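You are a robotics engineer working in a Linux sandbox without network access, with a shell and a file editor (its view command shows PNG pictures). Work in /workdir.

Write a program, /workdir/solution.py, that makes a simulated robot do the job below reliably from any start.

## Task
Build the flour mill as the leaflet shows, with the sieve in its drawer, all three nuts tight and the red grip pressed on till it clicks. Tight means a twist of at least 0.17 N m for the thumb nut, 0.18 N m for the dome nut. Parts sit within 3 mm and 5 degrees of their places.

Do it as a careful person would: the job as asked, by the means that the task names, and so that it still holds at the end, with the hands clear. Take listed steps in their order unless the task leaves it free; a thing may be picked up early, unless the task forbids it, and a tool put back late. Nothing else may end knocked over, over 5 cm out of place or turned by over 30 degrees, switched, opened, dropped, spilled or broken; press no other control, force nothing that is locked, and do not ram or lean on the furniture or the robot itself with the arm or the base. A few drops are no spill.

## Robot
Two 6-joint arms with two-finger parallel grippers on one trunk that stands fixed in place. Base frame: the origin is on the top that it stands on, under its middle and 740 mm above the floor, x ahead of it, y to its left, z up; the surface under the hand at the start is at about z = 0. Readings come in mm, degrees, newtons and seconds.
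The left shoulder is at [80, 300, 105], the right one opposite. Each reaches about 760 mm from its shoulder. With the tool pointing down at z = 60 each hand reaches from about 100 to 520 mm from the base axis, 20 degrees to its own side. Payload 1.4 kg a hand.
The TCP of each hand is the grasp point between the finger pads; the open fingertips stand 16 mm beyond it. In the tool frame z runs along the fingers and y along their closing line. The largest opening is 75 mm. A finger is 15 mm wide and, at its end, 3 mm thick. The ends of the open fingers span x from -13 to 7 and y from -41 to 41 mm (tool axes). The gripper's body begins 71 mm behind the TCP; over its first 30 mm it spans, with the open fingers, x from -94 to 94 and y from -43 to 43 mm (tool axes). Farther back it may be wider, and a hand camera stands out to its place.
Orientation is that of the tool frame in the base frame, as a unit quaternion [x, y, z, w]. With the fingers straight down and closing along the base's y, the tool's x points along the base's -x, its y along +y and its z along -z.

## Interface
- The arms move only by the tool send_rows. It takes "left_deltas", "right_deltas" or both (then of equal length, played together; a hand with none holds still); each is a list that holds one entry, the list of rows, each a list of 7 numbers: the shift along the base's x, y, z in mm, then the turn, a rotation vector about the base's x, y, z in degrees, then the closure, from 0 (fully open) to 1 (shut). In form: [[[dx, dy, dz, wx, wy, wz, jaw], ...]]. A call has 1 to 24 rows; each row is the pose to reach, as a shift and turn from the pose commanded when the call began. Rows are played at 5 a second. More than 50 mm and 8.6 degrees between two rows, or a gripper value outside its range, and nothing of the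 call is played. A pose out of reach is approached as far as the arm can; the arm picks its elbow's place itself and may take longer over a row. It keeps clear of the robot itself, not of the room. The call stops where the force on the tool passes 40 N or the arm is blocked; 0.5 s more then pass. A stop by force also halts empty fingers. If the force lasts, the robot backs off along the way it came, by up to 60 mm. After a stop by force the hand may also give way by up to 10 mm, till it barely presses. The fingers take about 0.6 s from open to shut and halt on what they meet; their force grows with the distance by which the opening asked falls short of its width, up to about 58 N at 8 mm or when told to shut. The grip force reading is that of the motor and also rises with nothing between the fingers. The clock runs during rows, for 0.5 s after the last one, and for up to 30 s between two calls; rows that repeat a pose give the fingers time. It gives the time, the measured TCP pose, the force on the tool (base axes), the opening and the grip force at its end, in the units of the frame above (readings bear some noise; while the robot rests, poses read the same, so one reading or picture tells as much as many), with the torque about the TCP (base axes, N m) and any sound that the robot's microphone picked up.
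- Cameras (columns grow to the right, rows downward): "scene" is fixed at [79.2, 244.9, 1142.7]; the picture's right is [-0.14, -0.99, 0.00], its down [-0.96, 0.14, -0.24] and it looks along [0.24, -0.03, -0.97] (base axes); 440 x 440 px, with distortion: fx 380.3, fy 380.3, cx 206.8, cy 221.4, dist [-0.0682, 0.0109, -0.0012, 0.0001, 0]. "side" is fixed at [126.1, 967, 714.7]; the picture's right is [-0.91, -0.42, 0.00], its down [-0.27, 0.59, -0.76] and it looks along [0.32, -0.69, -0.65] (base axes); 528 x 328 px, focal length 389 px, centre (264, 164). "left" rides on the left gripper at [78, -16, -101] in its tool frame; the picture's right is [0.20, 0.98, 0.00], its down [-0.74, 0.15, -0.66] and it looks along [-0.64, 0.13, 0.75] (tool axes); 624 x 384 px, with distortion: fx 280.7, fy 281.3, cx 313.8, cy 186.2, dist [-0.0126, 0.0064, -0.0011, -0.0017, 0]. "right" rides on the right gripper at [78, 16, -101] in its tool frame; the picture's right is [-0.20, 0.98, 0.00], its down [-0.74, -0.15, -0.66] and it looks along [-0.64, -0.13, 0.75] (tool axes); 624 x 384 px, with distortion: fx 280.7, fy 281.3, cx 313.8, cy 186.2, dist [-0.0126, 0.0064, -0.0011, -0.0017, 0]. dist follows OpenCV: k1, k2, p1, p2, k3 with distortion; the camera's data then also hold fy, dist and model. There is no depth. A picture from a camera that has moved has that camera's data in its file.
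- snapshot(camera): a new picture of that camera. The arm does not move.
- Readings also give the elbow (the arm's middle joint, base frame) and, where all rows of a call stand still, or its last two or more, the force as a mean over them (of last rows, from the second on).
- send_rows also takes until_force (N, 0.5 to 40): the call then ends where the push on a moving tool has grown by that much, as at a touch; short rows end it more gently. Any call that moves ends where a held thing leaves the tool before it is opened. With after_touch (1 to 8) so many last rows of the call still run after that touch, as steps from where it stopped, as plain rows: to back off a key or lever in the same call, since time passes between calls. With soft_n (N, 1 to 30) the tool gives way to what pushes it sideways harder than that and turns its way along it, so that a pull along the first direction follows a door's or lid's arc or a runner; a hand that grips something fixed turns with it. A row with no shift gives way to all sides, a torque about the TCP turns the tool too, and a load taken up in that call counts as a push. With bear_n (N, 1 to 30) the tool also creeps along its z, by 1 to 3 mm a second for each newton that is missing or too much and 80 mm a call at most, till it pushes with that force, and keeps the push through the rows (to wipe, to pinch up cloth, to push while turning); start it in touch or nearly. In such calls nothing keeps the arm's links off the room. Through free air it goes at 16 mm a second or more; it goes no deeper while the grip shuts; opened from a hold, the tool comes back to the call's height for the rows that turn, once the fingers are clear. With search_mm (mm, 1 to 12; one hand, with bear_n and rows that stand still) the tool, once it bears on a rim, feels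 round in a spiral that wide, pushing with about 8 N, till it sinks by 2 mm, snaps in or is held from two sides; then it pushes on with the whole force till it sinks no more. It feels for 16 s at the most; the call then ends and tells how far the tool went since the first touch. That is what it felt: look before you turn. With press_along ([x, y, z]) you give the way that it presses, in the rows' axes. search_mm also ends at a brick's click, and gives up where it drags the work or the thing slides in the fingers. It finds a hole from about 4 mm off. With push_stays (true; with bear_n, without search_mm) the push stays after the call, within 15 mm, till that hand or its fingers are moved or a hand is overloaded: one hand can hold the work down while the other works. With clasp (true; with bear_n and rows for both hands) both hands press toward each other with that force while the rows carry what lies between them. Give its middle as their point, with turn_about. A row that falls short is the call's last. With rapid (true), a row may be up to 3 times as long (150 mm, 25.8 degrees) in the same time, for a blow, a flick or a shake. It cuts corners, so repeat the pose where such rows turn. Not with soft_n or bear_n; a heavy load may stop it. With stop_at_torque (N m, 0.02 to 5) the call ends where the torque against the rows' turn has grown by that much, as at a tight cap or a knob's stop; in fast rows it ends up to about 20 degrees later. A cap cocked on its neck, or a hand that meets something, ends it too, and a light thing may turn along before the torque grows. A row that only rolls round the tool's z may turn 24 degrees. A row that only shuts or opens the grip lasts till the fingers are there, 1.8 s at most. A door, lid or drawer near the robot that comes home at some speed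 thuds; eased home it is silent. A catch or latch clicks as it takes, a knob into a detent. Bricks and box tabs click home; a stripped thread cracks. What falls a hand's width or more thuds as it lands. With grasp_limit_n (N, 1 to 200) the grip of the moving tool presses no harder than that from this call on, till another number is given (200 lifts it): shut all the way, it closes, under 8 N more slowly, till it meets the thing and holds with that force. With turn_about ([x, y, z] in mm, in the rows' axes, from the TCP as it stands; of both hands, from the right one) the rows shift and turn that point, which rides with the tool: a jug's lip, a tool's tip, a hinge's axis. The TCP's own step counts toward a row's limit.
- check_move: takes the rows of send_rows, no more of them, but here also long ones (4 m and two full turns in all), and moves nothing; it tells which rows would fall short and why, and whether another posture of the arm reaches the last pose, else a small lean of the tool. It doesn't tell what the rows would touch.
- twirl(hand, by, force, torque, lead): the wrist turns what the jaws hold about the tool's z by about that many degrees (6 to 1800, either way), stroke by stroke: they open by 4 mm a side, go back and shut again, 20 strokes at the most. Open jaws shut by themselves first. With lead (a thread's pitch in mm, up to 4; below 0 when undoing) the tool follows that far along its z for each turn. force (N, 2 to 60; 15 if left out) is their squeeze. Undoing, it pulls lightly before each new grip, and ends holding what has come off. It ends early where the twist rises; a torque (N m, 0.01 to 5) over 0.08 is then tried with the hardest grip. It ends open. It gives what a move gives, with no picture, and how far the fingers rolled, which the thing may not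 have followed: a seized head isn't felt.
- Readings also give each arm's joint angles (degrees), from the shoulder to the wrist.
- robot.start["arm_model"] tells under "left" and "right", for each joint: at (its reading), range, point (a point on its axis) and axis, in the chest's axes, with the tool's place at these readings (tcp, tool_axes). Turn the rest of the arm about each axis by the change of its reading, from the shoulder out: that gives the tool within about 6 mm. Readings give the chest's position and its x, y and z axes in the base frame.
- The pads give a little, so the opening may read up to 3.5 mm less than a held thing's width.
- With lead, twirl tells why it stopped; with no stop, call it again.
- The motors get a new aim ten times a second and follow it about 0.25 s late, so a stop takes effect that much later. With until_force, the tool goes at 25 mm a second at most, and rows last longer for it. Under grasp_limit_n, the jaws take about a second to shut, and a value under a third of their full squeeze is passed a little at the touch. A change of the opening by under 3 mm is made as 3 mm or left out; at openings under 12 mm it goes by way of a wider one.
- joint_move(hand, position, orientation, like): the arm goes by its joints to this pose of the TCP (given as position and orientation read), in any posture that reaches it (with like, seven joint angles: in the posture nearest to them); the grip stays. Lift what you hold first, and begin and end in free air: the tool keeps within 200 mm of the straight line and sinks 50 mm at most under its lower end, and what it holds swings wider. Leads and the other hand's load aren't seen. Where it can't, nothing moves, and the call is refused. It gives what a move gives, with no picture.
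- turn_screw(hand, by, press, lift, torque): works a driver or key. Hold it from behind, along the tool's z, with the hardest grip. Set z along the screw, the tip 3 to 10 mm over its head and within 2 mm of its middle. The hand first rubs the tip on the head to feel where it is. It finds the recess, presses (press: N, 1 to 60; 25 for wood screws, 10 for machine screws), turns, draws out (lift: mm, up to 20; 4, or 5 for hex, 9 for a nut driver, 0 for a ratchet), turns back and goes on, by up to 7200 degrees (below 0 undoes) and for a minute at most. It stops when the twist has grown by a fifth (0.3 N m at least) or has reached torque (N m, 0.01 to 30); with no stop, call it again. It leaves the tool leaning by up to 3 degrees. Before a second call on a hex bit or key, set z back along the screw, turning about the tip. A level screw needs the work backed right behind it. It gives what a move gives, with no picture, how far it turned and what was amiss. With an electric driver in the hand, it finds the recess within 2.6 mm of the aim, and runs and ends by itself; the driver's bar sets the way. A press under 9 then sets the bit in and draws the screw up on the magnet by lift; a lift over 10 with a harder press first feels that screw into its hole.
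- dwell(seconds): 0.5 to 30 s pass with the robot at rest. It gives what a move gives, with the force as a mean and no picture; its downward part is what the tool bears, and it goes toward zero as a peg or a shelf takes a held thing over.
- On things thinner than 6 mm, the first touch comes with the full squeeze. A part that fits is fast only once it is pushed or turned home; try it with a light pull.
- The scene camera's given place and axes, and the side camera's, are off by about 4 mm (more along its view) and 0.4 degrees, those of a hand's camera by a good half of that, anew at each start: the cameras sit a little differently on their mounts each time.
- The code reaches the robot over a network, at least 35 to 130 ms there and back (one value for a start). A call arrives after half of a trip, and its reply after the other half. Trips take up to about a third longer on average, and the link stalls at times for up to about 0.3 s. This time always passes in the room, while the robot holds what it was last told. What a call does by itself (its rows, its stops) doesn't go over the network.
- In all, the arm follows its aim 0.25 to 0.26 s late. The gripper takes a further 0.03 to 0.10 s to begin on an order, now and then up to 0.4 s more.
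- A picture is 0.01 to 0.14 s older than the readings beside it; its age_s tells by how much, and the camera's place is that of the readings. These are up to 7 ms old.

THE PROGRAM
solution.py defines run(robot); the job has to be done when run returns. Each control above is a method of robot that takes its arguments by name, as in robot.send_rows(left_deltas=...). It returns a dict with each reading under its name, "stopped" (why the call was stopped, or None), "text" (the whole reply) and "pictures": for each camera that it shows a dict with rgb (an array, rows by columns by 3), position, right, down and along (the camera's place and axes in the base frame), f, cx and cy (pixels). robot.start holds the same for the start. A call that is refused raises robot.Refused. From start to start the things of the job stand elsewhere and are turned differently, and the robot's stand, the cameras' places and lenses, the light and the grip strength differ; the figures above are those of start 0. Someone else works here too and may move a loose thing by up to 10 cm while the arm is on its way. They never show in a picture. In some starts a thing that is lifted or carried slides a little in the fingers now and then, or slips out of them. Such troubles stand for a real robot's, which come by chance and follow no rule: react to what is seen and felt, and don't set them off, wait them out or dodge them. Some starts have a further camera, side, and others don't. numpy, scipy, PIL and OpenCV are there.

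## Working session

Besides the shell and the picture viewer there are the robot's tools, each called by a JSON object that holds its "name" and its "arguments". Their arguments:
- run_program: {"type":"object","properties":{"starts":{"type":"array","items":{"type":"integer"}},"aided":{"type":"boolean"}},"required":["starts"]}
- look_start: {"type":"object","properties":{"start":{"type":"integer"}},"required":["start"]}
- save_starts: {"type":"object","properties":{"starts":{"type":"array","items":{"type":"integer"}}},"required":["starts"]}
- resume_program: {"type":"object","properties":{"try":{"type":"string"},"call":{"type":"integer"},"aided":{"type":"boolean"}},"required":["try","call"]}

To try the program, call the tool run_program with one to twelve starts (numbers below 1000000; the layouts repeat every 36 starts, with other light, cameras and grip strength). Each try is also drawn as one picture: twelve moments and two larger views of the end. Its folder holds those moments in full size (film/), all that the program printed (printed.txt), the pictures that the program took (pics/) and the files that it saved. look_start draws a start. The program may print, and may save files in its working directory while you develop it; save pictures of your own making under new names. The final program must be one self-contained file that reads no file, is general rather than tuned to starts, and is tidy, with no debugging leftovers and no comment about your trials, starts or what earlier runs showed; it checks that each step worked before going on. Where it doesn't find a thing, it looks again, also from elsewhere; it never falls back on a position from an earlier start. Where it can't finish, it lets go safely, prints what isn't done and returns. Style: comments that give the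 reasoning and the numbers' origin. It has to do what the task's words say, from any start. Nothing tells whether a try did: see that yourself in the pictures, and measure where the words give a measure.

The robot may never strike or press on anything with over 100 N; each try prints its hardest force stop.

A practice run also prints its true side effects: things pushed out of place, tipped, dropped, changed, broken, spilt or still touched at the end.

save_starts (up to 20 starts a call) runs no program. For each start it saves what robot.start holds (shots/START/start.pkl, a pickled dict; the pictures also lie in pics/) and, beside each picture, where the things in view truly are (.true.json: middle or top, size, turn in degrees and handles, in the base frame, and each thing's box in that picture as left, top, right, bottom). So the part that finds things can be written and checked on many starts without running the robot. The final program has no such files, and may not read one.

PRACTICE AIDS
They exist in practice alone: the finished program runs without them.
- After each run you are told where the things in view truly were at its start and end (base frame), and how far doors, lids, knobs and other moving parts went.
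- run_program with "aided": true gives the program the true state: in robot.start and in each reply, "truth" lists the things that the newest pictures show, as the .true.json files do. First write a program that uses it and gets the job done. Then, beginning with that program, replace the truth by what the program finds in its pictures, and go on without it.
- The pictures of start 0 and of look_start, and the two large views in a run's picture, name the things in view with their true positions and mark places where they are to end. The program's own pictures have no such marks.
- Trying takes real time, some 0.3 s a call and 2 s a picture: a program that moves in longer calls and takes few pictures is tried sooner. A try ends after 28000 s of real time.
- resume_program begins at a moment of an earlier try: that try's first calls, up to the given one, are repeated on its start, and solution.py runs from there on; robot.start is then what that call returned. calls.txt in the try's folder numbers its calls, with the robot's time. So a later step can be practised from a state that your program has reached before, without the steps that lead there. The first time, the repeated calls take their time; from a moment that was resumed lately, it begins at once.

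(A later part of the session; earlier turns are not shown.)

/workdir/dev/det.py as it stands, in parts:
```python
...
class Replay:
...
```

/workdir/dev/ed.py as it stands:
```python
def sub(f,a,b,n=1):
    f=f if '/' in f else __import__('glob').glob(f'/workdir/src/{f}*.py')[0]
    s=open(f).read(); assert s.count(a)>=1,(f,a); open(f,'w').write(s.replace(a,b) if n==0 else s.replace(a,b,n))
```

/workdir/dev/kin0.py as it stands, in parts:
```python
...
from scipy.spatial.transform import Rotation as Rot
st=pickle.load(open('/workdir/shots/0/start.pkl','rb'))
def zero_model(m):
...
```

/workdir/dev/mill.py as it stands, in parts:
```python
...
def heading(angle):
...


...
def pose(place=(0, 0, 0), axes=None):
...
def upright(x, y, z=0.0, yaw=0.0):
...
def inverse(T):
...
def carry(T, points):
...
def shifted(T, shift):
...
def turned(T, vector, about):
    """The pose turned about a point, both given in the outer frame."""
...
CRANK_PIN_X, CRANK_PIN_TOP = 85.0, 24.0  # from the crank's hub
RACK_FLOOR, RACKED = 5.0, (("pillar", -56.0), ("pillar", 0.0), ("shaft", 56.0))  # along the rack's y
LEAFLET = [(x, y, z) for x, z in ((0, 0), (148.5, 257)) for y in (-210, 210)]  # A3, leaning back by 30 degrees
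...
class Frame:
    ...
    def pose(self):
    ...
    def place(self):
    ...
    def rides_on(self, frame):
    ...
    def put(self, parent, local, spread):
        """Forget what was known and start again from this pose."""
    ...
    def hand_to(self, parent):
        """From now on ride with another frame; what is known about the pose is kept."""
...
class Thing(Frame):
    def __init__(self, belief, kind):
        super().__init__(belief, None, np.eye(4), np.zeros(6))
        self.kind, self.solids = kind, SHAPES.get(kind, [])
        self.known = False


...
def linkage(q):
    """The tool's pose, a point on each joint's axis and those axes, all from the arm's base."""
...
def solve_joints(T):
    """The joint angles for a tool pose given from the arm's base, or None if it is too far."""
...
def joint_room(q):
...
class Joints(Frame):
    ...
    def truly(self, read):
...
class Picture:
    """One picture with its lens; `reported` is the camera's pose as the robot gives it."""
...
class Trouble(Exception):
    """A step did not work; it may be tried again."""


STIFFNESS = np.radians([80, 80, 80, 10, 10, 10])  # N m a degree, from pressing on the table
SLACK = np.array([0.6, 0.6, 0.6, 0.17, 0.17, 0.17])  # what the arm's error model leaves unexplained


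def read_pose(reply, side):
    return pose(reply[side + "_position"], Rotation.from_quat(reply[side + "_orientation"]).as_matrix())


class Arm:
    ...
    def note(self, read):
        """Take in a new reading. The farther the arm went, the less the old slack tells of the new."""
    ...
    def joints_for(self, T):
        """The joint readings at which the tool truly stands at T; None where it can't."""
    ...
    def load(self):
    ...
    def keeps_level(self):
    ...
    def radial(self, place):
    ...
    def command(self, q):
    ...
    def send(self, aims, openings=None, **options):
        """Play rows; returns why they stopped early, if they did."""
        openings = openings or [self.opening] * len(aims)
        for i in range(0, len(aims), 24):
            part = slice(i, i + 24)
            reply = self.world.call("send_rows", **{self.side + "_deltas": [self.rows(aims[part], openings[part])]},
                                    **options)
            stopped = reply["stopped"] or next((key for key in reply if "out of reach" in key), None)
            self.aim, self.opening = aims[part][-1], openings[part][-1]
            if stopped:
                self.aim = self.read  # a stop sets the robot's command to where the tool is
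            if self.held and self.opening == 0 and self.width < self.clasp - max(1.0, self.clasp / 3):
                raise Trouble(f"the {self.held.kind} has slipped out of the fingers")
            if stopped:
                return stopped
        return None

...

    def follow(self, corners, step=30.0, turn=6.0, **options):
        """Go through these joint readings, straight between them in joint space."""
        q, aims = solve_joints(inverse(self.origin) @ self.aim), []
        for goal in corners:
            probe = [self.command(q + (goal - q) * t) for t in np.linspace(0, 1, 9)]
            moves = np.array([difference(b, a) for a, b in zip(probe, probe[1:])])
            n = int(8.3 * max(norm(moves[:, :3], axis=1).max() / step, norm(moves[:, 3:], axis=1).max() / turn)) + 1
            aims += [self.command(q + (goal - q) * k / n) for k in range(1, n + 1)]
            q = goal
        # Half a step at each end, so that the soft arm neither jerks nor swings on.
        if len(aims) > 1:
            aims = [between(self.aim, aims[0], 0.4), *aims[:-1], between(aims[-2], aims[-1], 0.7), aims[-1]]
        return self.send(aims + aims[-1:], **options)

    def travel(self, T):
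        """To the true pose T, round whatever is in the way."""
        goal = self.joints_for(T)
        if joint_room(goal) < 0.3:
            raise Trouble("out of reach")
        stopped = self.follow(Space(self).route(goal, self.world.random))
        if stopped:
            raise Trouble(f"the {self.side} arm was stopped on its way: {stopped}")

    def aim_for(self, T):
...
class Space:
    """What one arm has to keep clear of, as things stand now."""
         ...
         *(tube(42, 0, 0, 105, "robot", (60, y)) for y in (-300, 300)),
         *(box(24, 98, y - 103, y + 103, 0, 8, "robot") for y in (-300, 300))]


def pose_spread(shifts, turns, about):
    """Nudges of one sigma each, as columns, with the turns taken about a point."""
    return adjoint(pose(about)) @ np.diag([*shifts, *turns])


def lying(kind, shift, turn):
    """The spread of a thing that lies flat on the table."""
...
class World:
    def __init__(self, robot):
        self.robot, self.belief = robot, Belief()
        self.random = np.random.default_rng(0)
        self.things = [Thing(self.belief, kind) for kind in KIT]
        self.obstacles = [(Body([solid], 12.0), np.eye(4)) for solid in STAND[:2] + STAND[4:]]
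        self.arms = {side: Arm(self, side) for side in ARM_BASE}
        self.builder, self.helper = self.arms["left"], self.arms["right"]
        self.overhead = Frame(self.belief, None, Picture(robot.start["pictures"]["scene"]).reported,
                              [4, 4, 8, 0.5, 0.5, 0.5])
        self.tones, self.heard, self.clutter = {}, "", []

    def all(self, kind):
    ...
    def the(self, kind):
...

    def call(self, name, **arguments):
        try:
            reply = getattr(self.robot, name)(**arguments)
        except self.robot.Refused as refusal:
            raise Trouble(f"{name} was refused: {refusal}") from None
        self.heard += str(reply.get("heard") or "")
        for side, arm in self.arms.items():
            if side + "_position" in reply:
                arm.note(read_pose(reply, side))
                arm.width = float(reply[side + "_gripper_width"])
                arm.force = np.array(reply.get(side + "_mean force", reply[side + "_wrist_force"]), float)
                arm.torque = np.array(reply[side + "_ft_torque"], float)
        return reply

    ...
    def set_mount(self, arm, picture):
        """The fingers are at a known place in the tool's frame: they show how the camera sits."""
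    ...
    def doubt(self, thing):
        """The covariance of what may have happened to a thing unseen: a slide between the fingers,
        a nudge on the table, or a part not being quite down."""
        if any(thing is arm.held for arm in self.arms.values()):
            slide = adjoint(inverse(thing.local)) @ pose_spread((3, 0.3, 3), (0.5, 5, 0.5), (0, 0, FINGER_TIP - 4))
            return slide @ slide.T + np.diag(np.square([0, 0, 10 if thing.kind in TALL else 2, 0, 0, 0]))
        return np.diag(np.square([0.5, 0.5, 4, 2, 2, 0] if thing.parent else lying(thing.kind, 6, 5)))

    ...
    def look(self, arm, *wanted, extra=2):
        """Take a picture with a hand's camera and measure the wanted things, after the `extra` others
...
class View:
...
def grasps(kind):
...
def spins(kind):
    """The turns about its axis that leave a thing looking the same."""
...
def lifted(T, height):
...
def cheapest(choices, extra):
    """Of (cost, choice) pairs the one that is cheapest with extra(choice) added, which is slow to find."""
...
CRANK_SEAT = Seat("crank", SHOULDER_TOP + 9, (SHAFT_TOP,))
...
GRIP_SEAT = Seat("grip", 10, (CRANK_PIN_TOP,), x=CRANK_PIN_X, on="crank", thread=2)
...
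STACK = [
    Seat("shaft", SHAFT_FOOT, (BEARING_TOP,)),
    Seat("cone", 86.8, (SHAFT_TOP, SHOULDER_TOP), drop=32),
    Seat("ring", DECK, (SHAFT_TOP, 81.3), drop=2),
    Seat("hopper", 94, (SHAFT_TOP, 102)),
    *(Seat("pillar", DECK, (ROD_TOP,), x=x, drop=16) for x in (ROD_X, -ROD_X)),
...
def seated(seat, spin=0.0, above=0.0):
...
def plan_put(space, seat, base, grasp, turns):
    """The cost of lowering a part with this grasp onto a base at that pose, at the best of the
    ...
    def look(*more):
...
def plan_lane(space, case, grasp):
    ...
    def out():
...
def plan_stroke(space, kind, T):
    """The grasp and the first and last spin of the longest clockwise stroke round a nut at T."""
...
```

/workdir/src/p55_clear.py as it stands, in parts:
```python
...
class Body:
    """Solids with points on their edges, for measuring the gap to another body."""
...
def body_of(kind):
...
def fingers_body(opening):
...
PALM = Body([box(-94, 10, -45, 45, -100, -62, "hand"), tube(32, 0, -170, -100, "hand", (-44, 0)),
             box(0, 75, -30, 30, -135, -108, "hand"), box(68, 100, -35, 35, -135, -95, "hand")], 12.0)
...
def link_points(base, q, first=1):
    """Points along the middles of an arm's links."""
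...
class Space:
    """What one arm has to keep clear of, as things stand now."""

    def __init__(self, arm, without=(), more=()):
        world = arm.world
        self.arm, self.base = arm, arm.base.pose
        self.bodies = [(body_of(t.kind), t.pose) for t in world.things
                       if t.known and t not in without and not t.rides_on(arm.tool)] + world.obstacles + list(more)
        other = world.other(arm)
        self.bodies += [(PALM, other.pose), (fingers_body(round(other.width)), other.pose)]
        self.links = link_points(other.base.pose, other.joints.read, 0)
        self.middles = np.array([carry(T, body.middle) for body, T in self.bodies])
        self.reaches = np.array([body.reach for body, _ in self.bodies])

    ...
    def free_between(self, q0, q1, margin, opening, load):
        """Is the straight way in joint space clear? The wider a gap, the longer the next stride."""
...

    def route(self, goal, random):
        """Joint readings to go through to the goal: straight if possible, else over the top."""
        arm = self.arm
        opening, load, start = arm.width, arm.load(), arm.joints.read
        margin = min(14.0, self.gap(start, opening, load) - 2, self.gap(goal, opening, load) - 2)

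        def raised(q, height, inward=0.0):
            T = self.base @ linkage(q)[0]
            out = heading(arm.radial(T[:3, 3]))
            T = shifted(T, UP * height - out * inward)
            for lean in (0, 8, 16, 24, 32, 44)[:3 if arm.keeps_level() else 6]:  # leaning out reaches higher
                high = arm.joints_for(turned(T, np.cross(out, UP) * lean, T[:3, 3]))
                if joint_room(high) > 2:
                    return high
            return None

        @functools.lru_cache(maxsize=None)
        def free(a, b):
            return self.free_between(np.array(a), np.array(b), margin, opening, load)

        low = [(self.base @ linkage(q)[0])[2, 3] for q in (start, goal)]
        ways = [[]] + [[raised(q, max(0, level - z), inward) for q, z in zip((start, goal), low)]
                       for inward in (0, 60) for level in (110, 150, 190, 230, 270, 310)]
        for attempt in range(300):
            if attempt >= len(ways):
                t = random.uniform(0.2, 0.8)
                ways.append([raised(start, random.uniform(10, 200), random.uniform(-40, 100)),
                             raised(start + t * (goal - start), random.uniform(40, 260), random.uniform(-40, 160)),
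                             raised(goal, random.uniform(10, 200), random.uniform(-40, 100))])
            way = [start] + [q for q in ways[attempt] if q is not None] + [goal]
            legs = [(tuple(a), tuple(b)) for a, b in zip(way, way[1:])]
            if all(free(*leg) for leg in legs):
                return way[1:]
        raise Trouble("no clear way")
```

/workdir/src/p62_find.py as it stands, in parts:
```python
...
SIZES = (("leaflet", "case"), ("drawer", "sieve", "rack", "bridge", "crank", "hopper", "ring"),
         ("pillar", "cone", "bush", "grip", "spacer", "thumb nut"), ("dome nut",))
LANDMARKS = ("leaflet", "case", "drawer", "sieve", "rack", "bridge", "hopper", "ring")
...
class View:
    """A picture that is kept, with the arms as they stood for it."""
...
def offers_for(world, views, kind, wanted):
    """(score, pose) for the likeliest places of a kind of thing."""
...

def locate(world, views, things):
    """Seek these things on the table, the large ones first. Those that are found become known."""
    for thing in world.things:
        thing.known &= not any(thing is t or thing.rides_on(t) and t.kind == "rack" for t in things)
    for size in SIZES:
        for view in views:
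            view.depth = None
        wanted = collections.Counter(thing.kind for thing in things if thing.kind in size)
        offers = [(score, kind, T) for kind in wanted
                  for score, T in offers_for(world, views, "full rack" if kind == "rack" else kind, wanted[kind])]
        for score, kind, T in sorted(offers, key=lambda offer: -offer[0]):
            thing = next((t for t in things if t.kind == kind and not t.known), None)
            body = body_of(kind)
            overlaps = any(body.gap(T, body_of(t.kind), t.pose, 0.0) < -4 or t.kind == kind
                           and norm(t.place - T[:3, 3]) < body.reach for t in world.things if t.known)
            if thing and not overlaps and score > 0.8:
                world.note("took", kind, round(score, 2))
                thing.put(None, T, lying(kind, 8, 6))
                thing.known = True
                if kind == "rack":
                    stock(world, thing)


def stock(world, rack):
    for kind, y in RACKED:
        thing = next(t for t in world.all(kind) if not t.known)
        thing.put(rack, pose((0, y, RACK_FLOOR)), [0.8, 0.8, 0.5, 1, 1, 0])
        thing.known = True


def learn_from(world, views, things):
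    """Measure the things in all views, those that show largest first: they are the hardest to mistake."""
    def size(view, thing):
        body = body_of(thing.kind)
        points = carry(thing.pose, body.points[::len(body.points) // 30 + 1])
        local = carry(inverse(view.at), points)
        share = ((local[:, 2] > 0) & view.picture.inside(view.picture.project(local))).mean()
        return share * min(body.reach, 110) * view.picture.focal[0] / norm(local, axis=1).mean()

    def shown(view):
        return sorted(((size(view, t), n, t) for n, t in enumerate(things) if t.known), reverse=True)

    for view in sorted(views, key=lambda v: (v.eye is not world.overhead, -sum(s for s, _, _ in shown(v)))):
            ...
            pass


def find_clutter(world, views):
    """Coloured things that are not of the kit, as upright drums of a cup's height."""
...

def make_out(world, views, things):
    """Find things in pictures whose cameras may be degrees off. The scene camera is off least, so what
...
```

View /workdir/tmp/m.png

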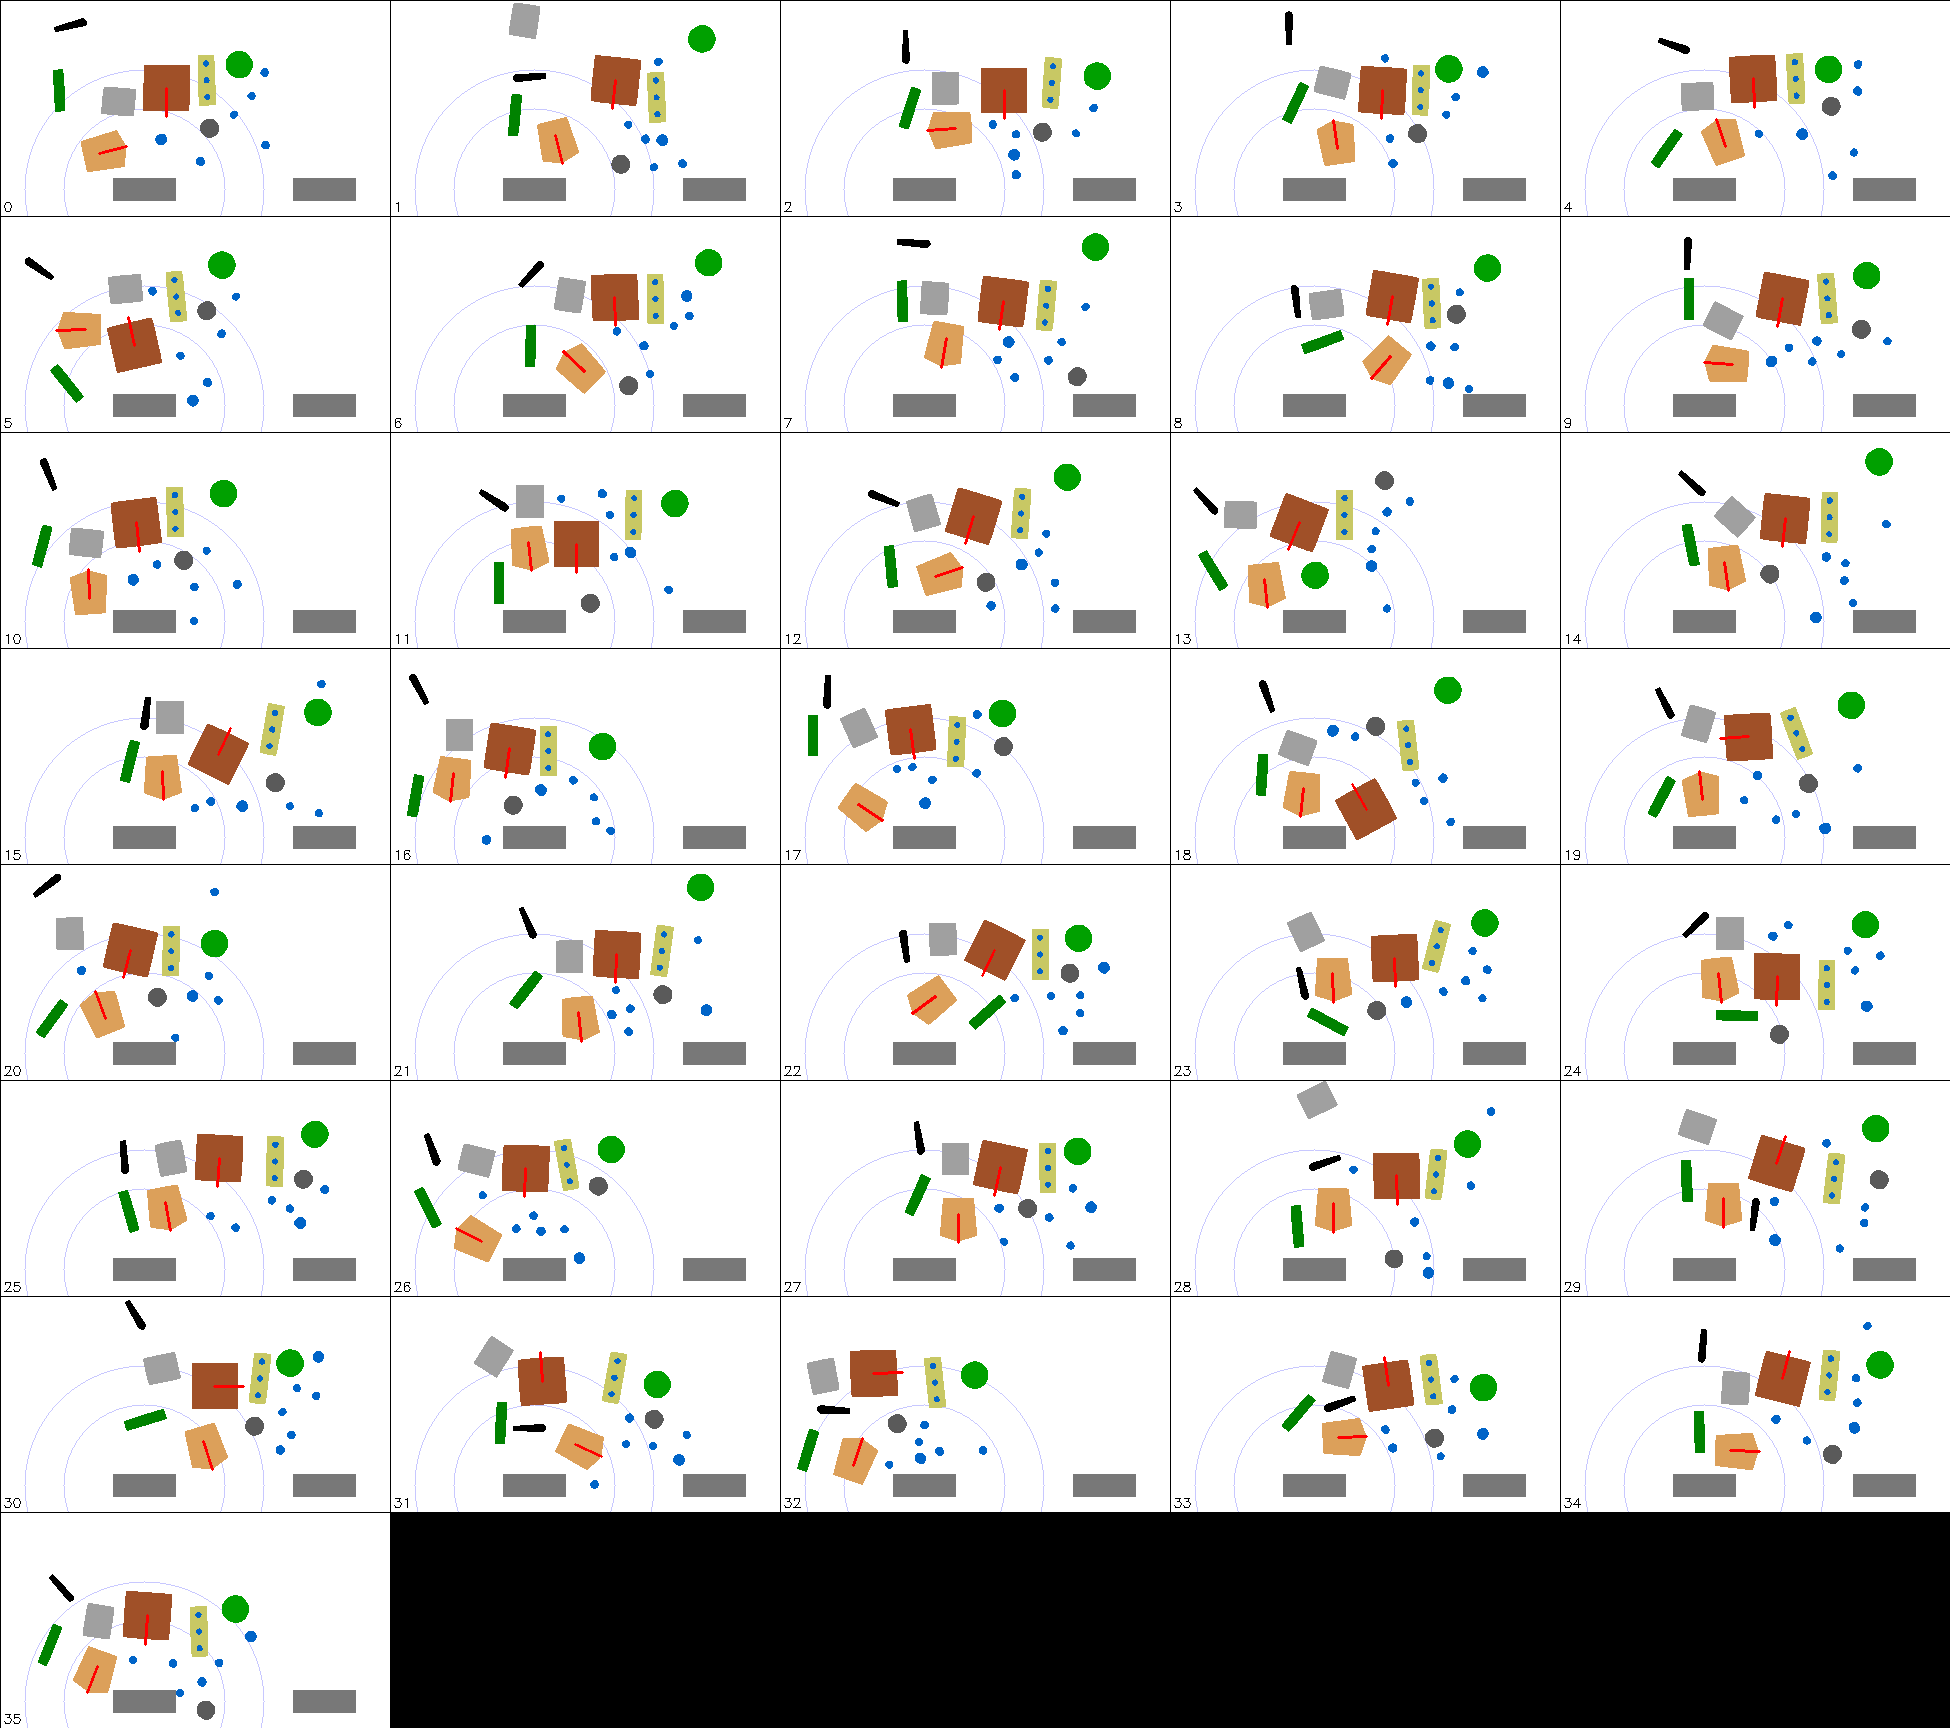

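```bash
cd /workdir; export PYTHONPATH=$PYTHONPATH:/workdir/tmp:/workdir/dev:/workdir/src OMP_NUM_THREADS=1; cat > tmp/feas.py <<'E'
from draw import *
from det import Replay
World.note=lambda s,*a:None
st=pickle.load(open('/workdir/shots/0/start.pkl','rb')); w=World(Replay(dict(start=st))); a=w.builder
for b,q in ((w.helper,[-60,-8,88,85,0,100]),(a,[70,-8,88,85,0,-100])): b.note(b.command(np.array(q,float)))
case=w.the('case'); out={}
for r in (225,260,295,330,365,400,425,450)[int(sys.argv[1])::2]:
  for psi in range(0,360,15):
    for t in w.things: t.known=False
    case.put(None,upright(*(a.origin[:2,3]+r*heading(-10)[:2]),0,psi-10),np.zeros(6)); case.known=True
    sp=Space(a); res=[min(plan_lane(sp,case.pose,g)+g.cost for g in grasps('drawer'))]
    for seat in STACK:
        t=next(t for t in w.all(seat.kind) if not t.known); base=w.the(seat.on); sp=Space(a)
        if psi<180 or seat is GRIP_SEAT:
            turns=[(0,s) for s in (range(0,360,15) if seat is CRANK_SEAT else spins(seat.kind))]
            G=[g for g in grasps(seat.kind) if abs(g.pose[0,3])<40]
            res.append(cheapest([(g.cost,g) for g in G],lambda g:plan_put(sp,seat,base.pose,g,turns)[0])[0])
        else: res.append(np.nan)
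        t.put(base,seated(seat),np.zeros(6)); t.known=True
        if seat.pitch:
            if psi<180:
                g,f,l=plan_stroke(Space(a,[t]),t.kind,lifted(t.pose,seat.thread)); res.append(f-l)
            else: res.append(np.nan)
    out[r,psi]=res
pickle.dump(out,open(f'/workdir/tmp/feas{sys.argv[1]}.pkl','wb'))
E
time (python tmp/feas.py 0 & python tmp/feas.py 1; wait); cat > tmp/t.py <<'E'
from h import *
o={**pickle.load(open('/workdir/tmp/feas0.pkl','rb')),**pickle.load(open('/workdir/tmp/feas1.pkl','rb'))}
names=['lane']
for s in STACK: names+=[s.kind]+['stroke']*bool(s.pitch)
R=sorted({k[0] for k in o})
def ch(n,v): return '' if v!=v else '%x'%min(15,v//10) if n=='stroke' else '#' if v>9.4 else str(int(v+.5))
W=[24 if n in('lane','grip') else 12 for n in names]
for part in (range(0,9),range(9,len(names))):
    print('    '+' '.join(names[i].ljust(W[i]) for i in part))
    for r in R: print(r,' '.join(''.join(ch(names[i],o[r,p][i]) for p in range(0,360,15)) for i in part))
E
python tmp/t.py
```

```text
    lane                     shaft        cone         ring         hopper       pillar       pillar       bridge       thumb nut   
225 1112222222111113#####311 000000000000 676555555567 ##7535#5357# 111111211111 333444444444 434444444433 0013#####310 011111010111
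260 111234#432111111#####111 000000000000 676554445557 ##533222336# 111111111111 333433344432 223444333433 0012#####210 011111010110
295 11235###5321111131#23111 000000000000 675554445557 ##533222336# 111111111111 333433333332 223333333433 0011#####110 011111011110
330 1235#####532111111211111 000000000000 675554445557 ##533222335# 000000100000 334433333322 223333333443 00114###4110 011111011110
365 1247#####742111111211111 000000000000 665554445556 #85332223358 111111111111 444444333322 223333344444 00114###4110 011110011110
400 246#######64211111211111 000000000000 665554445556 #85332223358 111111111111 665444443322 223334444456 0011#####110 011110011110
425 247#######74211111211111 000000000000 665554445556 ##533222335# 111111111111 ##5544444322 22334444455# 0011#####110 011110011110
450 35#########5311111211111 000000000000 665554445556 ##533222335# 111111111111 ##5544444332 22334444455# 0011#####110 111110011110
    stroke       thumb nut    stroke       bush         spacer       crank        dome nut     stroke       grip                    
225 ddddcccbba99 011001011111 999abbcccddd 444444444444 222222222222 333333333333 000000000000 aaaaaaaaaaaa 000000000111111100000000
260 dddddddccbbb 011001011111 bbbbccdddddd 444444444444 222222222222 333333333333 000000000000 bbbbbbbbbbbb 000000000001110000000000
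295 dddddddddccc 011001011111 ccccdddddddd 444444444444 222222222222 333333333333 000000000000 bbbbbbbbbbbb 000000000000000000000000
330 dddddddddddd 011001011111 dddddddddddd 444444444444 222222222222 333333333333 000000000000 cccccccccccc 000000000000000000000000
365 cddddddddddd 011001001111 dddddddddddd 444444444444 222222222222 333333333333 000000000000 cccccccccccc 000000000000000000000000
400 ccccccdddddd 011001001111 dddddddccccc 444444444444 222222222222 333333333333 000000000000 cccccccccccc 110000000000000000000001
425 bbbbcccddddd 011001001111 ddddddcccbbb 444444444444 222222222222 333333333333 000000000000 bbbbbbbbbbbb 111100000000000000000111
450 aaaabbcccddd 011001001111 ddddcccbbaaa 555555555555 222222222222 333333333333 000000000000 bbbbbbbbbbbb 111111000000000000011111
real	6m21.941s
user	11m59.937s
sys	0m0.331s
```

```bash
cd /workdir; export PYTHONPATH=$PYTHONPATH:/workdir/tmp:/workdir/dev:/workdir/src OMP_NUM_THREADS=1; cp -r src old/src_1130; python - <<'E'
from ed import sub
# ---- arm
sub('p50','''    """A step did not work; it may be tried again."""
''','''    """A step did not work; it may be tried again."""


class Lost(Trouble):
    """A thing is not where it was believed to be."""

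    def __init__(self, thing, how="is not where it was"):
        super().__init__(f"the {thing.kind} {how}")
        self.thing = thing
''')
sub('p50','''raise Trouble(f"the {self.held.kind} has slipped out of the fingers")''','''thing, self.held = self.held, None
                thing.hand_to(None)
                raise Lost(thing, "has slipped out of the fingers")''')
sub('p50','''    def travel(self, T):
        """To the true pose T, round whatever is in the way."""
        goal = self.joints_for(T)
        if joint_room(goal) < 0.3:
            raise Trouble("out of reach")
        stopped = self.follow(Space(self).route(goal, self.world.random))
        if stopped:
            raise Trouble(f"the {self.side} arm was stopped on its way: {stopped}")
''','''    def go(self, goal):
        """To these joint readings, round whatever is in the way."""
        if joint_room(goal) < 0.3:
            raise Trouble("out of reach")
        pace = (30, 6) if self.held else (45, 8)
        stopped = self.follow(Space(self).route(goal, self.world.random), *pace)
        if stopped:
            raise Trouble(f"the {self.side} arm was stopped on its way: {stopped}")

    def travel(self, T):
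        self.go(self.joints_for(T))

    def park(self):
        if norm(self.joints.read - PARKED[self.side]) > 8:
            self.go(PARKED[self.side])
''')
sub('p50','''def read_pose(''','''def lookout(azimuth, roll):
    """Joint readings with the hand 225 mm up and drawn in, from where its camera overlooks the table."""
    return np.array([azimuth, -8, 88, 85, 0, roll], float)


PARKED = {"left": lookout(70, -100), "right": lookout(-60, 100)}


def read_pose(''')
sub('p50','def follow(self, corners, step=30.0, turn=6.0, **options):','def follow(self, corners, step=30.0, turn=6.0):')
sub('p50','return self.send(aims + aims[-1:], **options)\n\n    def go','return self.send(aims + aims[-1:])\n\n    def go')
# ---- space
sub('p55','''    """What one arm has to keep clear of, as things stand now."""

    def __init__(self, arm, without=(), more=()):''','''    """What one arm has to keep clear of, as things stand now; if `alone`, with the other arm parked."""

    def __init__(self, arm, without=(), more=(), alone=False):''')
sub('p55','''                       if t.known and t not in without and not t.rides_on(arm.tool)] + world.obstacles + list(more)
        other = world.other(arm)
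        self.bodies += [(PALM, other.pose), (fingers_body(round(other.width)), other.pose)]
        self.links = link_points(other.base.pose, other.joints.read, 0)
''','''                       if t.known and t not in without and not any(map(t.rides_on, [arm.tool, *without]))]
        other = world.other(arm)
        q = other.joints.truly(PARKED[other.side] if alone else other.joints.read)
        T = other.base.pose @ linkage(q)[0]
        self.bodies += [*world.obstacles, *world.clutter, *more, (PALM, T), (fingers_body(round(other.width)), T)]
        self.links = link_points(other.base.pose, q, 0)
''')
s=open('src/p55_clear.py').read(); a=s.index('    def route(')
s=s[:a]+'''    def route(self, goal, random):
        """Joint readings to go through to the goal: straight if it is near, else over the top."""
        arm = self.arm
        opening, load, start = arm.width, arm.load(), arm.joints.read
        gaps = [self.gap(q, opening, load, 16.0) for q in (start, goal)]
        if gaps[1] < 0:
            raise Trouble("no room for the hand")

        def raised(q, height, inward=0.0):
            T = self.base @ linkage(q)[0]
            out = heading(arm.radial(T[:3, 3]))
            T = shifted(T, UP * height - out * inward)
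            for lean in (0, 8, 16, 24, 32, 44)[:3 if arm.keeps_level() else 6]:  # leaning out reaches higher
                high = arm.joints_for(turned(T, np.cross(out, UP) * lean, T[:3, 3]))
                if joint_room(high) > 2:
                    return high
            return None

        @functools.lru_cache(maxsize=None)
        def free(a, b, margin):
            for end, gap in zip((start, goal), gaps):
                if tuple(end) in (a, b):  # a leg can't be any clearer than its ends
                    margin = min(margin, gap - 2)
            return self.free_between(np.array(a), np.array(b), margin, opening, load)

        ends = [(self.base @ linkage(q)[0])[:3, 3] for q in (start, goal)]
        ways = [[raised(q, max(0, level - end[2]), inward) for q, end in zip((start, goal), ends)]
                for inward in (0, 60) for level in (130, 170, 210, 250, 290, 320)]
        if norm(ends[1] - ends[0]) < 120 or min(end[2] for end in ends) > 100:
            ways.insert(0, [])
        for margin in (14.0, 8.0, 4.0, 1.5):
            for t in random.uniform(0.2, 0.8, 50):
                ways.append([raised(start, random.uniform(10, 200), random.uniform(-40, 100)),
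                             raised(start + t * (goal - start), random.uniform(40, 260), random.uniform(-40, 160)),
                             raised(goal, random.uniform(10, 200), random.uniform(-40, 100))])
            for way in ways:
                way = [start] + [q for q in way if q is not None] + [goal]
                legs = [(tuple(a), tuple(b)) for a, b in zip(way, way[1:])]
                if all(free(*leg, margin) for leg in legs[:1] + legs[:0:-1]):
                    return way[1:]
        raise Trouble("no clear way")
'''
open('src/p55_clear.py','w').write(s)
# ---- world
sub('p60','''def pose_spread(''','''# The hands keep out of the space behind the left arm, where a counter stands, and off the back wall.
ROOM = [box(-300, -20, 380, 900, 0, 400, "room"), box(695, 750, -800, 800, 0, 600, "room")]


def pose_spread(''')
sub('p60','''for y in (-300, 300))]


# The hands''','''for y in (-300, 300))]
# The hands''')
sub('p60','''[(Body([solid], 12.0), np.eye(4)) for solid in STAND[:2] + STAND[4:]]''','''[(Body([solid], 14.0), np.eye(4)) for solid in STAND[:2] + STAND[4:] + ROOM]''')
sub('p60','''        self.tones, self.heard, self.clutter = {}, "", []''','''        self.tones, self.seen, self.heard = {}, {}, ""
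        self.clutter, self.field = [], None  # strange things, and the part of the table that the kit lay on''')
sub('p60','''    def call(self''','''    def holder(self, thing):
        return next((arm for arm in self.arms.values() if arm.held is thing), None)

    def call(self''')
sub('p60','if any(thing is arm.held for arm in self.arms.values()):','if self.holder(thing):')
sub('p30','        self.known = False\n','        self.known, self.missed = False, []  # the places where it was looked for in vain\n')
# ---- find
s=open('src/p62_find.py').read(); a=s.index('def locate('); b=s.index('def learn_from')
s=s[:a]+'''def locate(world, views, things):
    """Seek these things on the table, the large ones first. Those that are found become known."""
    for thing in things:
        show(world, thing, False)
    for size in SIZES:
        for view in views:
            view.depth = None
        wanted = collections.Counter(thing.kind for thing in things if thing.kind in size)
        offers = [(score, kind, T) for kind in wanted
                  for score, T in offers_for(world, views, "full rack" if kind == "rack" else kind, wanted[kind])]
        offers = [(score - any(norm(T[:2, 3] - place[:2]) < 12 for t in world.all(kind) for place in t.missed), kind, T)
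                  for score, kind, T in offers]
        for score, kind, T in sorted(offers, key=lambda offer: -offer[0]):
            thing = next((t for t in things if t.kind == kind and not t.known), None)
            body = body_of(kind)
            overlaps = any(body.gap(T, body_of(t.kind), t.pose, 0.0) < -4 or t.kind == kind
                           and norm(t.place - T[:3, 3]) < body.reach for t in world.things if t.known)
            if thing and not overlaps and score > 0.8:
                world.note("took", kind, round(score, 2))
                thing.put(None, T, lying(kind, 8, 6))
                show(world, thing, True)


def show(world, thing, known):
    """Whatever rides on a thing is lost and found with it."""
    for other in world.things:
        if other is thing or other.rides_on(thing):
            other.known = known


'''+s[b:]
a=s.index('def make_out')
s=s[:a].rstrip()+'\n'
open('src/p62_find.py','w').write(s)
sub('p60','''        self.obstacles = ''','''        racked = [self.the("shaft"), *self.all("pillar")]
        for thing, (_, y) in zip(racked, RACKED):
            thing.put(self.the("rack"), pose((0, y, RACK_FLOOR)), [0.8, 0.8, 0.5, 1, 1, 0])
        self.obstacles = ''')
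sub('p20','(("pillar", -56.0), ("pillar", 0.0), ("shaft", 56.0))','(("shaft", 56.0), ("pillar", -56.0), ("pillar", 0.0))')
E
cat > src/p64_survey.py <<'E'
# ----------------------------------------------------------------------------
# Looking over the table.
# ----------------------------------------------------------------------------

# Azimuth and roll of the lookouts. Between them they see each place from two sides or more.
LOOKOUTS = {"right": ((65, 0), (55, -70), (0, 20), (-60, 100)),
            "left": ((-65, 0), (-45, 100), (-10, 0), (50, 0), (70, -100))}


def look_round(world, arm, lookouts):
    """Views from those of the lookouts that the arm can get to."""
    views = []
    for azimuth, roll in lookouts:
        with contextlib.suppress(Trouble):
            arm.go(lookout(azimuth, roll))
            views.append(View(world, arm))
    return views


def tour(world, turn=0):
    """Views from all lookouts, or from others that lie so many degrees aside, and from above."""
    views = []
    for side, lookouts in LOOKOUTS.items():
        arm = world.arms[side]
        views += look_round(world, arm, [(azimuth + turn, roll * (1 - abs(turn) / 40) - 2 * turn)
                                         for azimuth, roll in lookouts])
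        arm.park()
    return views + [View(world)]


def rise(arm):
    """From the start pose straight up to above everything, leaning out just as far as that needs."""
    x, y, _ = arm.read[:3, 3]
    arm.follow([solve_joints(inverse(arm.origin) @ pose((x, y, z), ry(-lean) @ FINGERS_DOWN))
                for z, lean in ((135, 2), (170, 9), (205, 16), (232, 22))] + [lookout(0, 0)])


def make_out(world, views):
    """Find all things in pictures whose cameras may be degrees off. The scene camera is off least, so
    the large things that it shows come first and set the other cameras right."""
    things = [thing for thing in world.things if thing.kind not in TALL]
    if not any(thing.known for thing in things):
        locate(world, views[-1:], [thing for thing in things if thing.kind in LANDMARKS])
    learn_from(world, views, world.things)
    locate(world, views, things)
    learn_from(world, views, world.things)


def survey(world):
    for side, arm in world.arms.items():
        world.set_mount(arm, Picture(world.robot.start["pictures"][side]))
        rise(arm)
    views = []
    for turn in (0, 20, -20):
        views += tour(world, turn)
        make_out(world, views)
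        if all(thing.known for thing in world.things):
            break
    missing = [thing.kind for thing in world.things if not thing.known and thing.kind != "leaflet"]
    if missing:
        raise Trouble("not found: " + ", ".join(missing))
    find_clutter(world, views)
    kit = [carry(t.pose, body_of(t.kind).points)[:, :2] for t in world.things if t.kind != "leaflet"]
    world.field = ConvexHull(np.vstack(kit)).equations


def search(world, thing):
    """Look for a lost thing on the table: first round where it was, then everywhere."""
    last = thing.place
    arm = min(world.arms.values(), key=lambda a: norm(a.origin[:2, 3] - last[:2]))
    nearest = min(world.arms.values(), key=lambda a: norm(a.pose[:2, 3] - last[:2]))
    show(world, thing, False)
    views = [View(world, nearest)]
    world.other(arm).park()
    azimuth = float(np.clip(arm.radial(last), -75, 75))
    for turn in (None, 0, 20):
        if turn is None:
            views += look_round(world, arm, [(azimuth - 15, 55), (azimuth + 15, -55)]) + [View(world)]
        else:
            views = views + tour(world, turn)
        learn_from(world, views[-10:], world.things)
        locate(world, views, [thing])
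        if thing.known:
            learn_from(world, views, [thing])
            world.note("found", thing.kind, thing.place, "moved", round(norm(thing.place[:2] - last[:2])))
            return True
    return False
E
python - <<'E'
import sys; sys.path.insert(0,'/workdir/dev')
from ed import sub
# ---- handle
sub('p70','''        if not arm.world.look(arm, thing, extra=1 if n else 2):
            raise Trouble(f"the {thing.kind} is not where it was")
''','''        seen = arm.world.look(arm, thing, extra=1 if n else 2) or seen
        if n == 1 and not seen:
            thing.missed.append(thing.place)
            raise Lost(thing)
''')
sub('p70','''    arm.travel(goal(heights[0]))
    for n''','''    arm.travel(goal(heights[0]))
    seen = False
    for n''')
E
sed -n '/^def reach_for/,/^def centre/p' src/p70_handle.py
```

```text
def reach_for(arm, thing, grasp, spin, heights):
    """Bring the open fingers down round a thing, measuring it again from each of the heights."""
    def goal(height=0.0):
        return lifted(thing.pose @ spun(spin) @ grasp.pose, height)

    arm.grip(opened(grasp.width, 8))
    arm.travel(goal(heights[0]))
    seen = False
    for n, height in enumerate(heights):
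        if n and arm.move(goal(height), step=10, until_force=14):
            raise Trouble(f"the fingers met something over the {thing.kind}")
        seen = arm.world.look(arm, thing, extra=1 if n else 2) or seen
        if n == 1 and not seen:
            thing.missed.append(thing.place)
            raise Lost(thing)
    settle(arm, goal(), (FINGER_FRONT, 0, FINGER_TIP), 1.2, 0.7)


def shut_on(arm, thing, grasp, spin=0):
    width = arm.grip(0)
    if abs(width - grasp.width + 1) > 4:
        raise Trouble(f"the fingers closed on {width:.0f} mm, which is not the {thing.kind}")
    thing.local = thing.local @ spun(spin)
    thing.hand_to(arm.tool)
    arm.held, arm.clasp = thing, width


def pick(arm, thing, grasp, spin):
    """Take a thing up from where it stands and check that it came along."""
    world = arm.world
    reach_for(arm, thing, grasp, spin, (PICK_HEIGHTS[-1], 22, 3))
    shut_on(arm, thing, grasp, spin)
    centre_in_fingers(arm, thing, grasp)
    world.look(arm, thing, extra=0)
    arm.move(lifted(arm.pose, 30), step=10)
    thing.loosen([0.3, 0.3, 0.3, 1.0, 1.0, 0.5])
    if not world.look(arm, thing, extra=0):
        raise Trouble(f"the {thing.kind} did not come along")
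    if thing.place[2] < 28:
        arm.move(lifted(arm.pose, 35 - thing.place[2]), step=10)


def centre_in_fingers(arm, thing, grasp):
```

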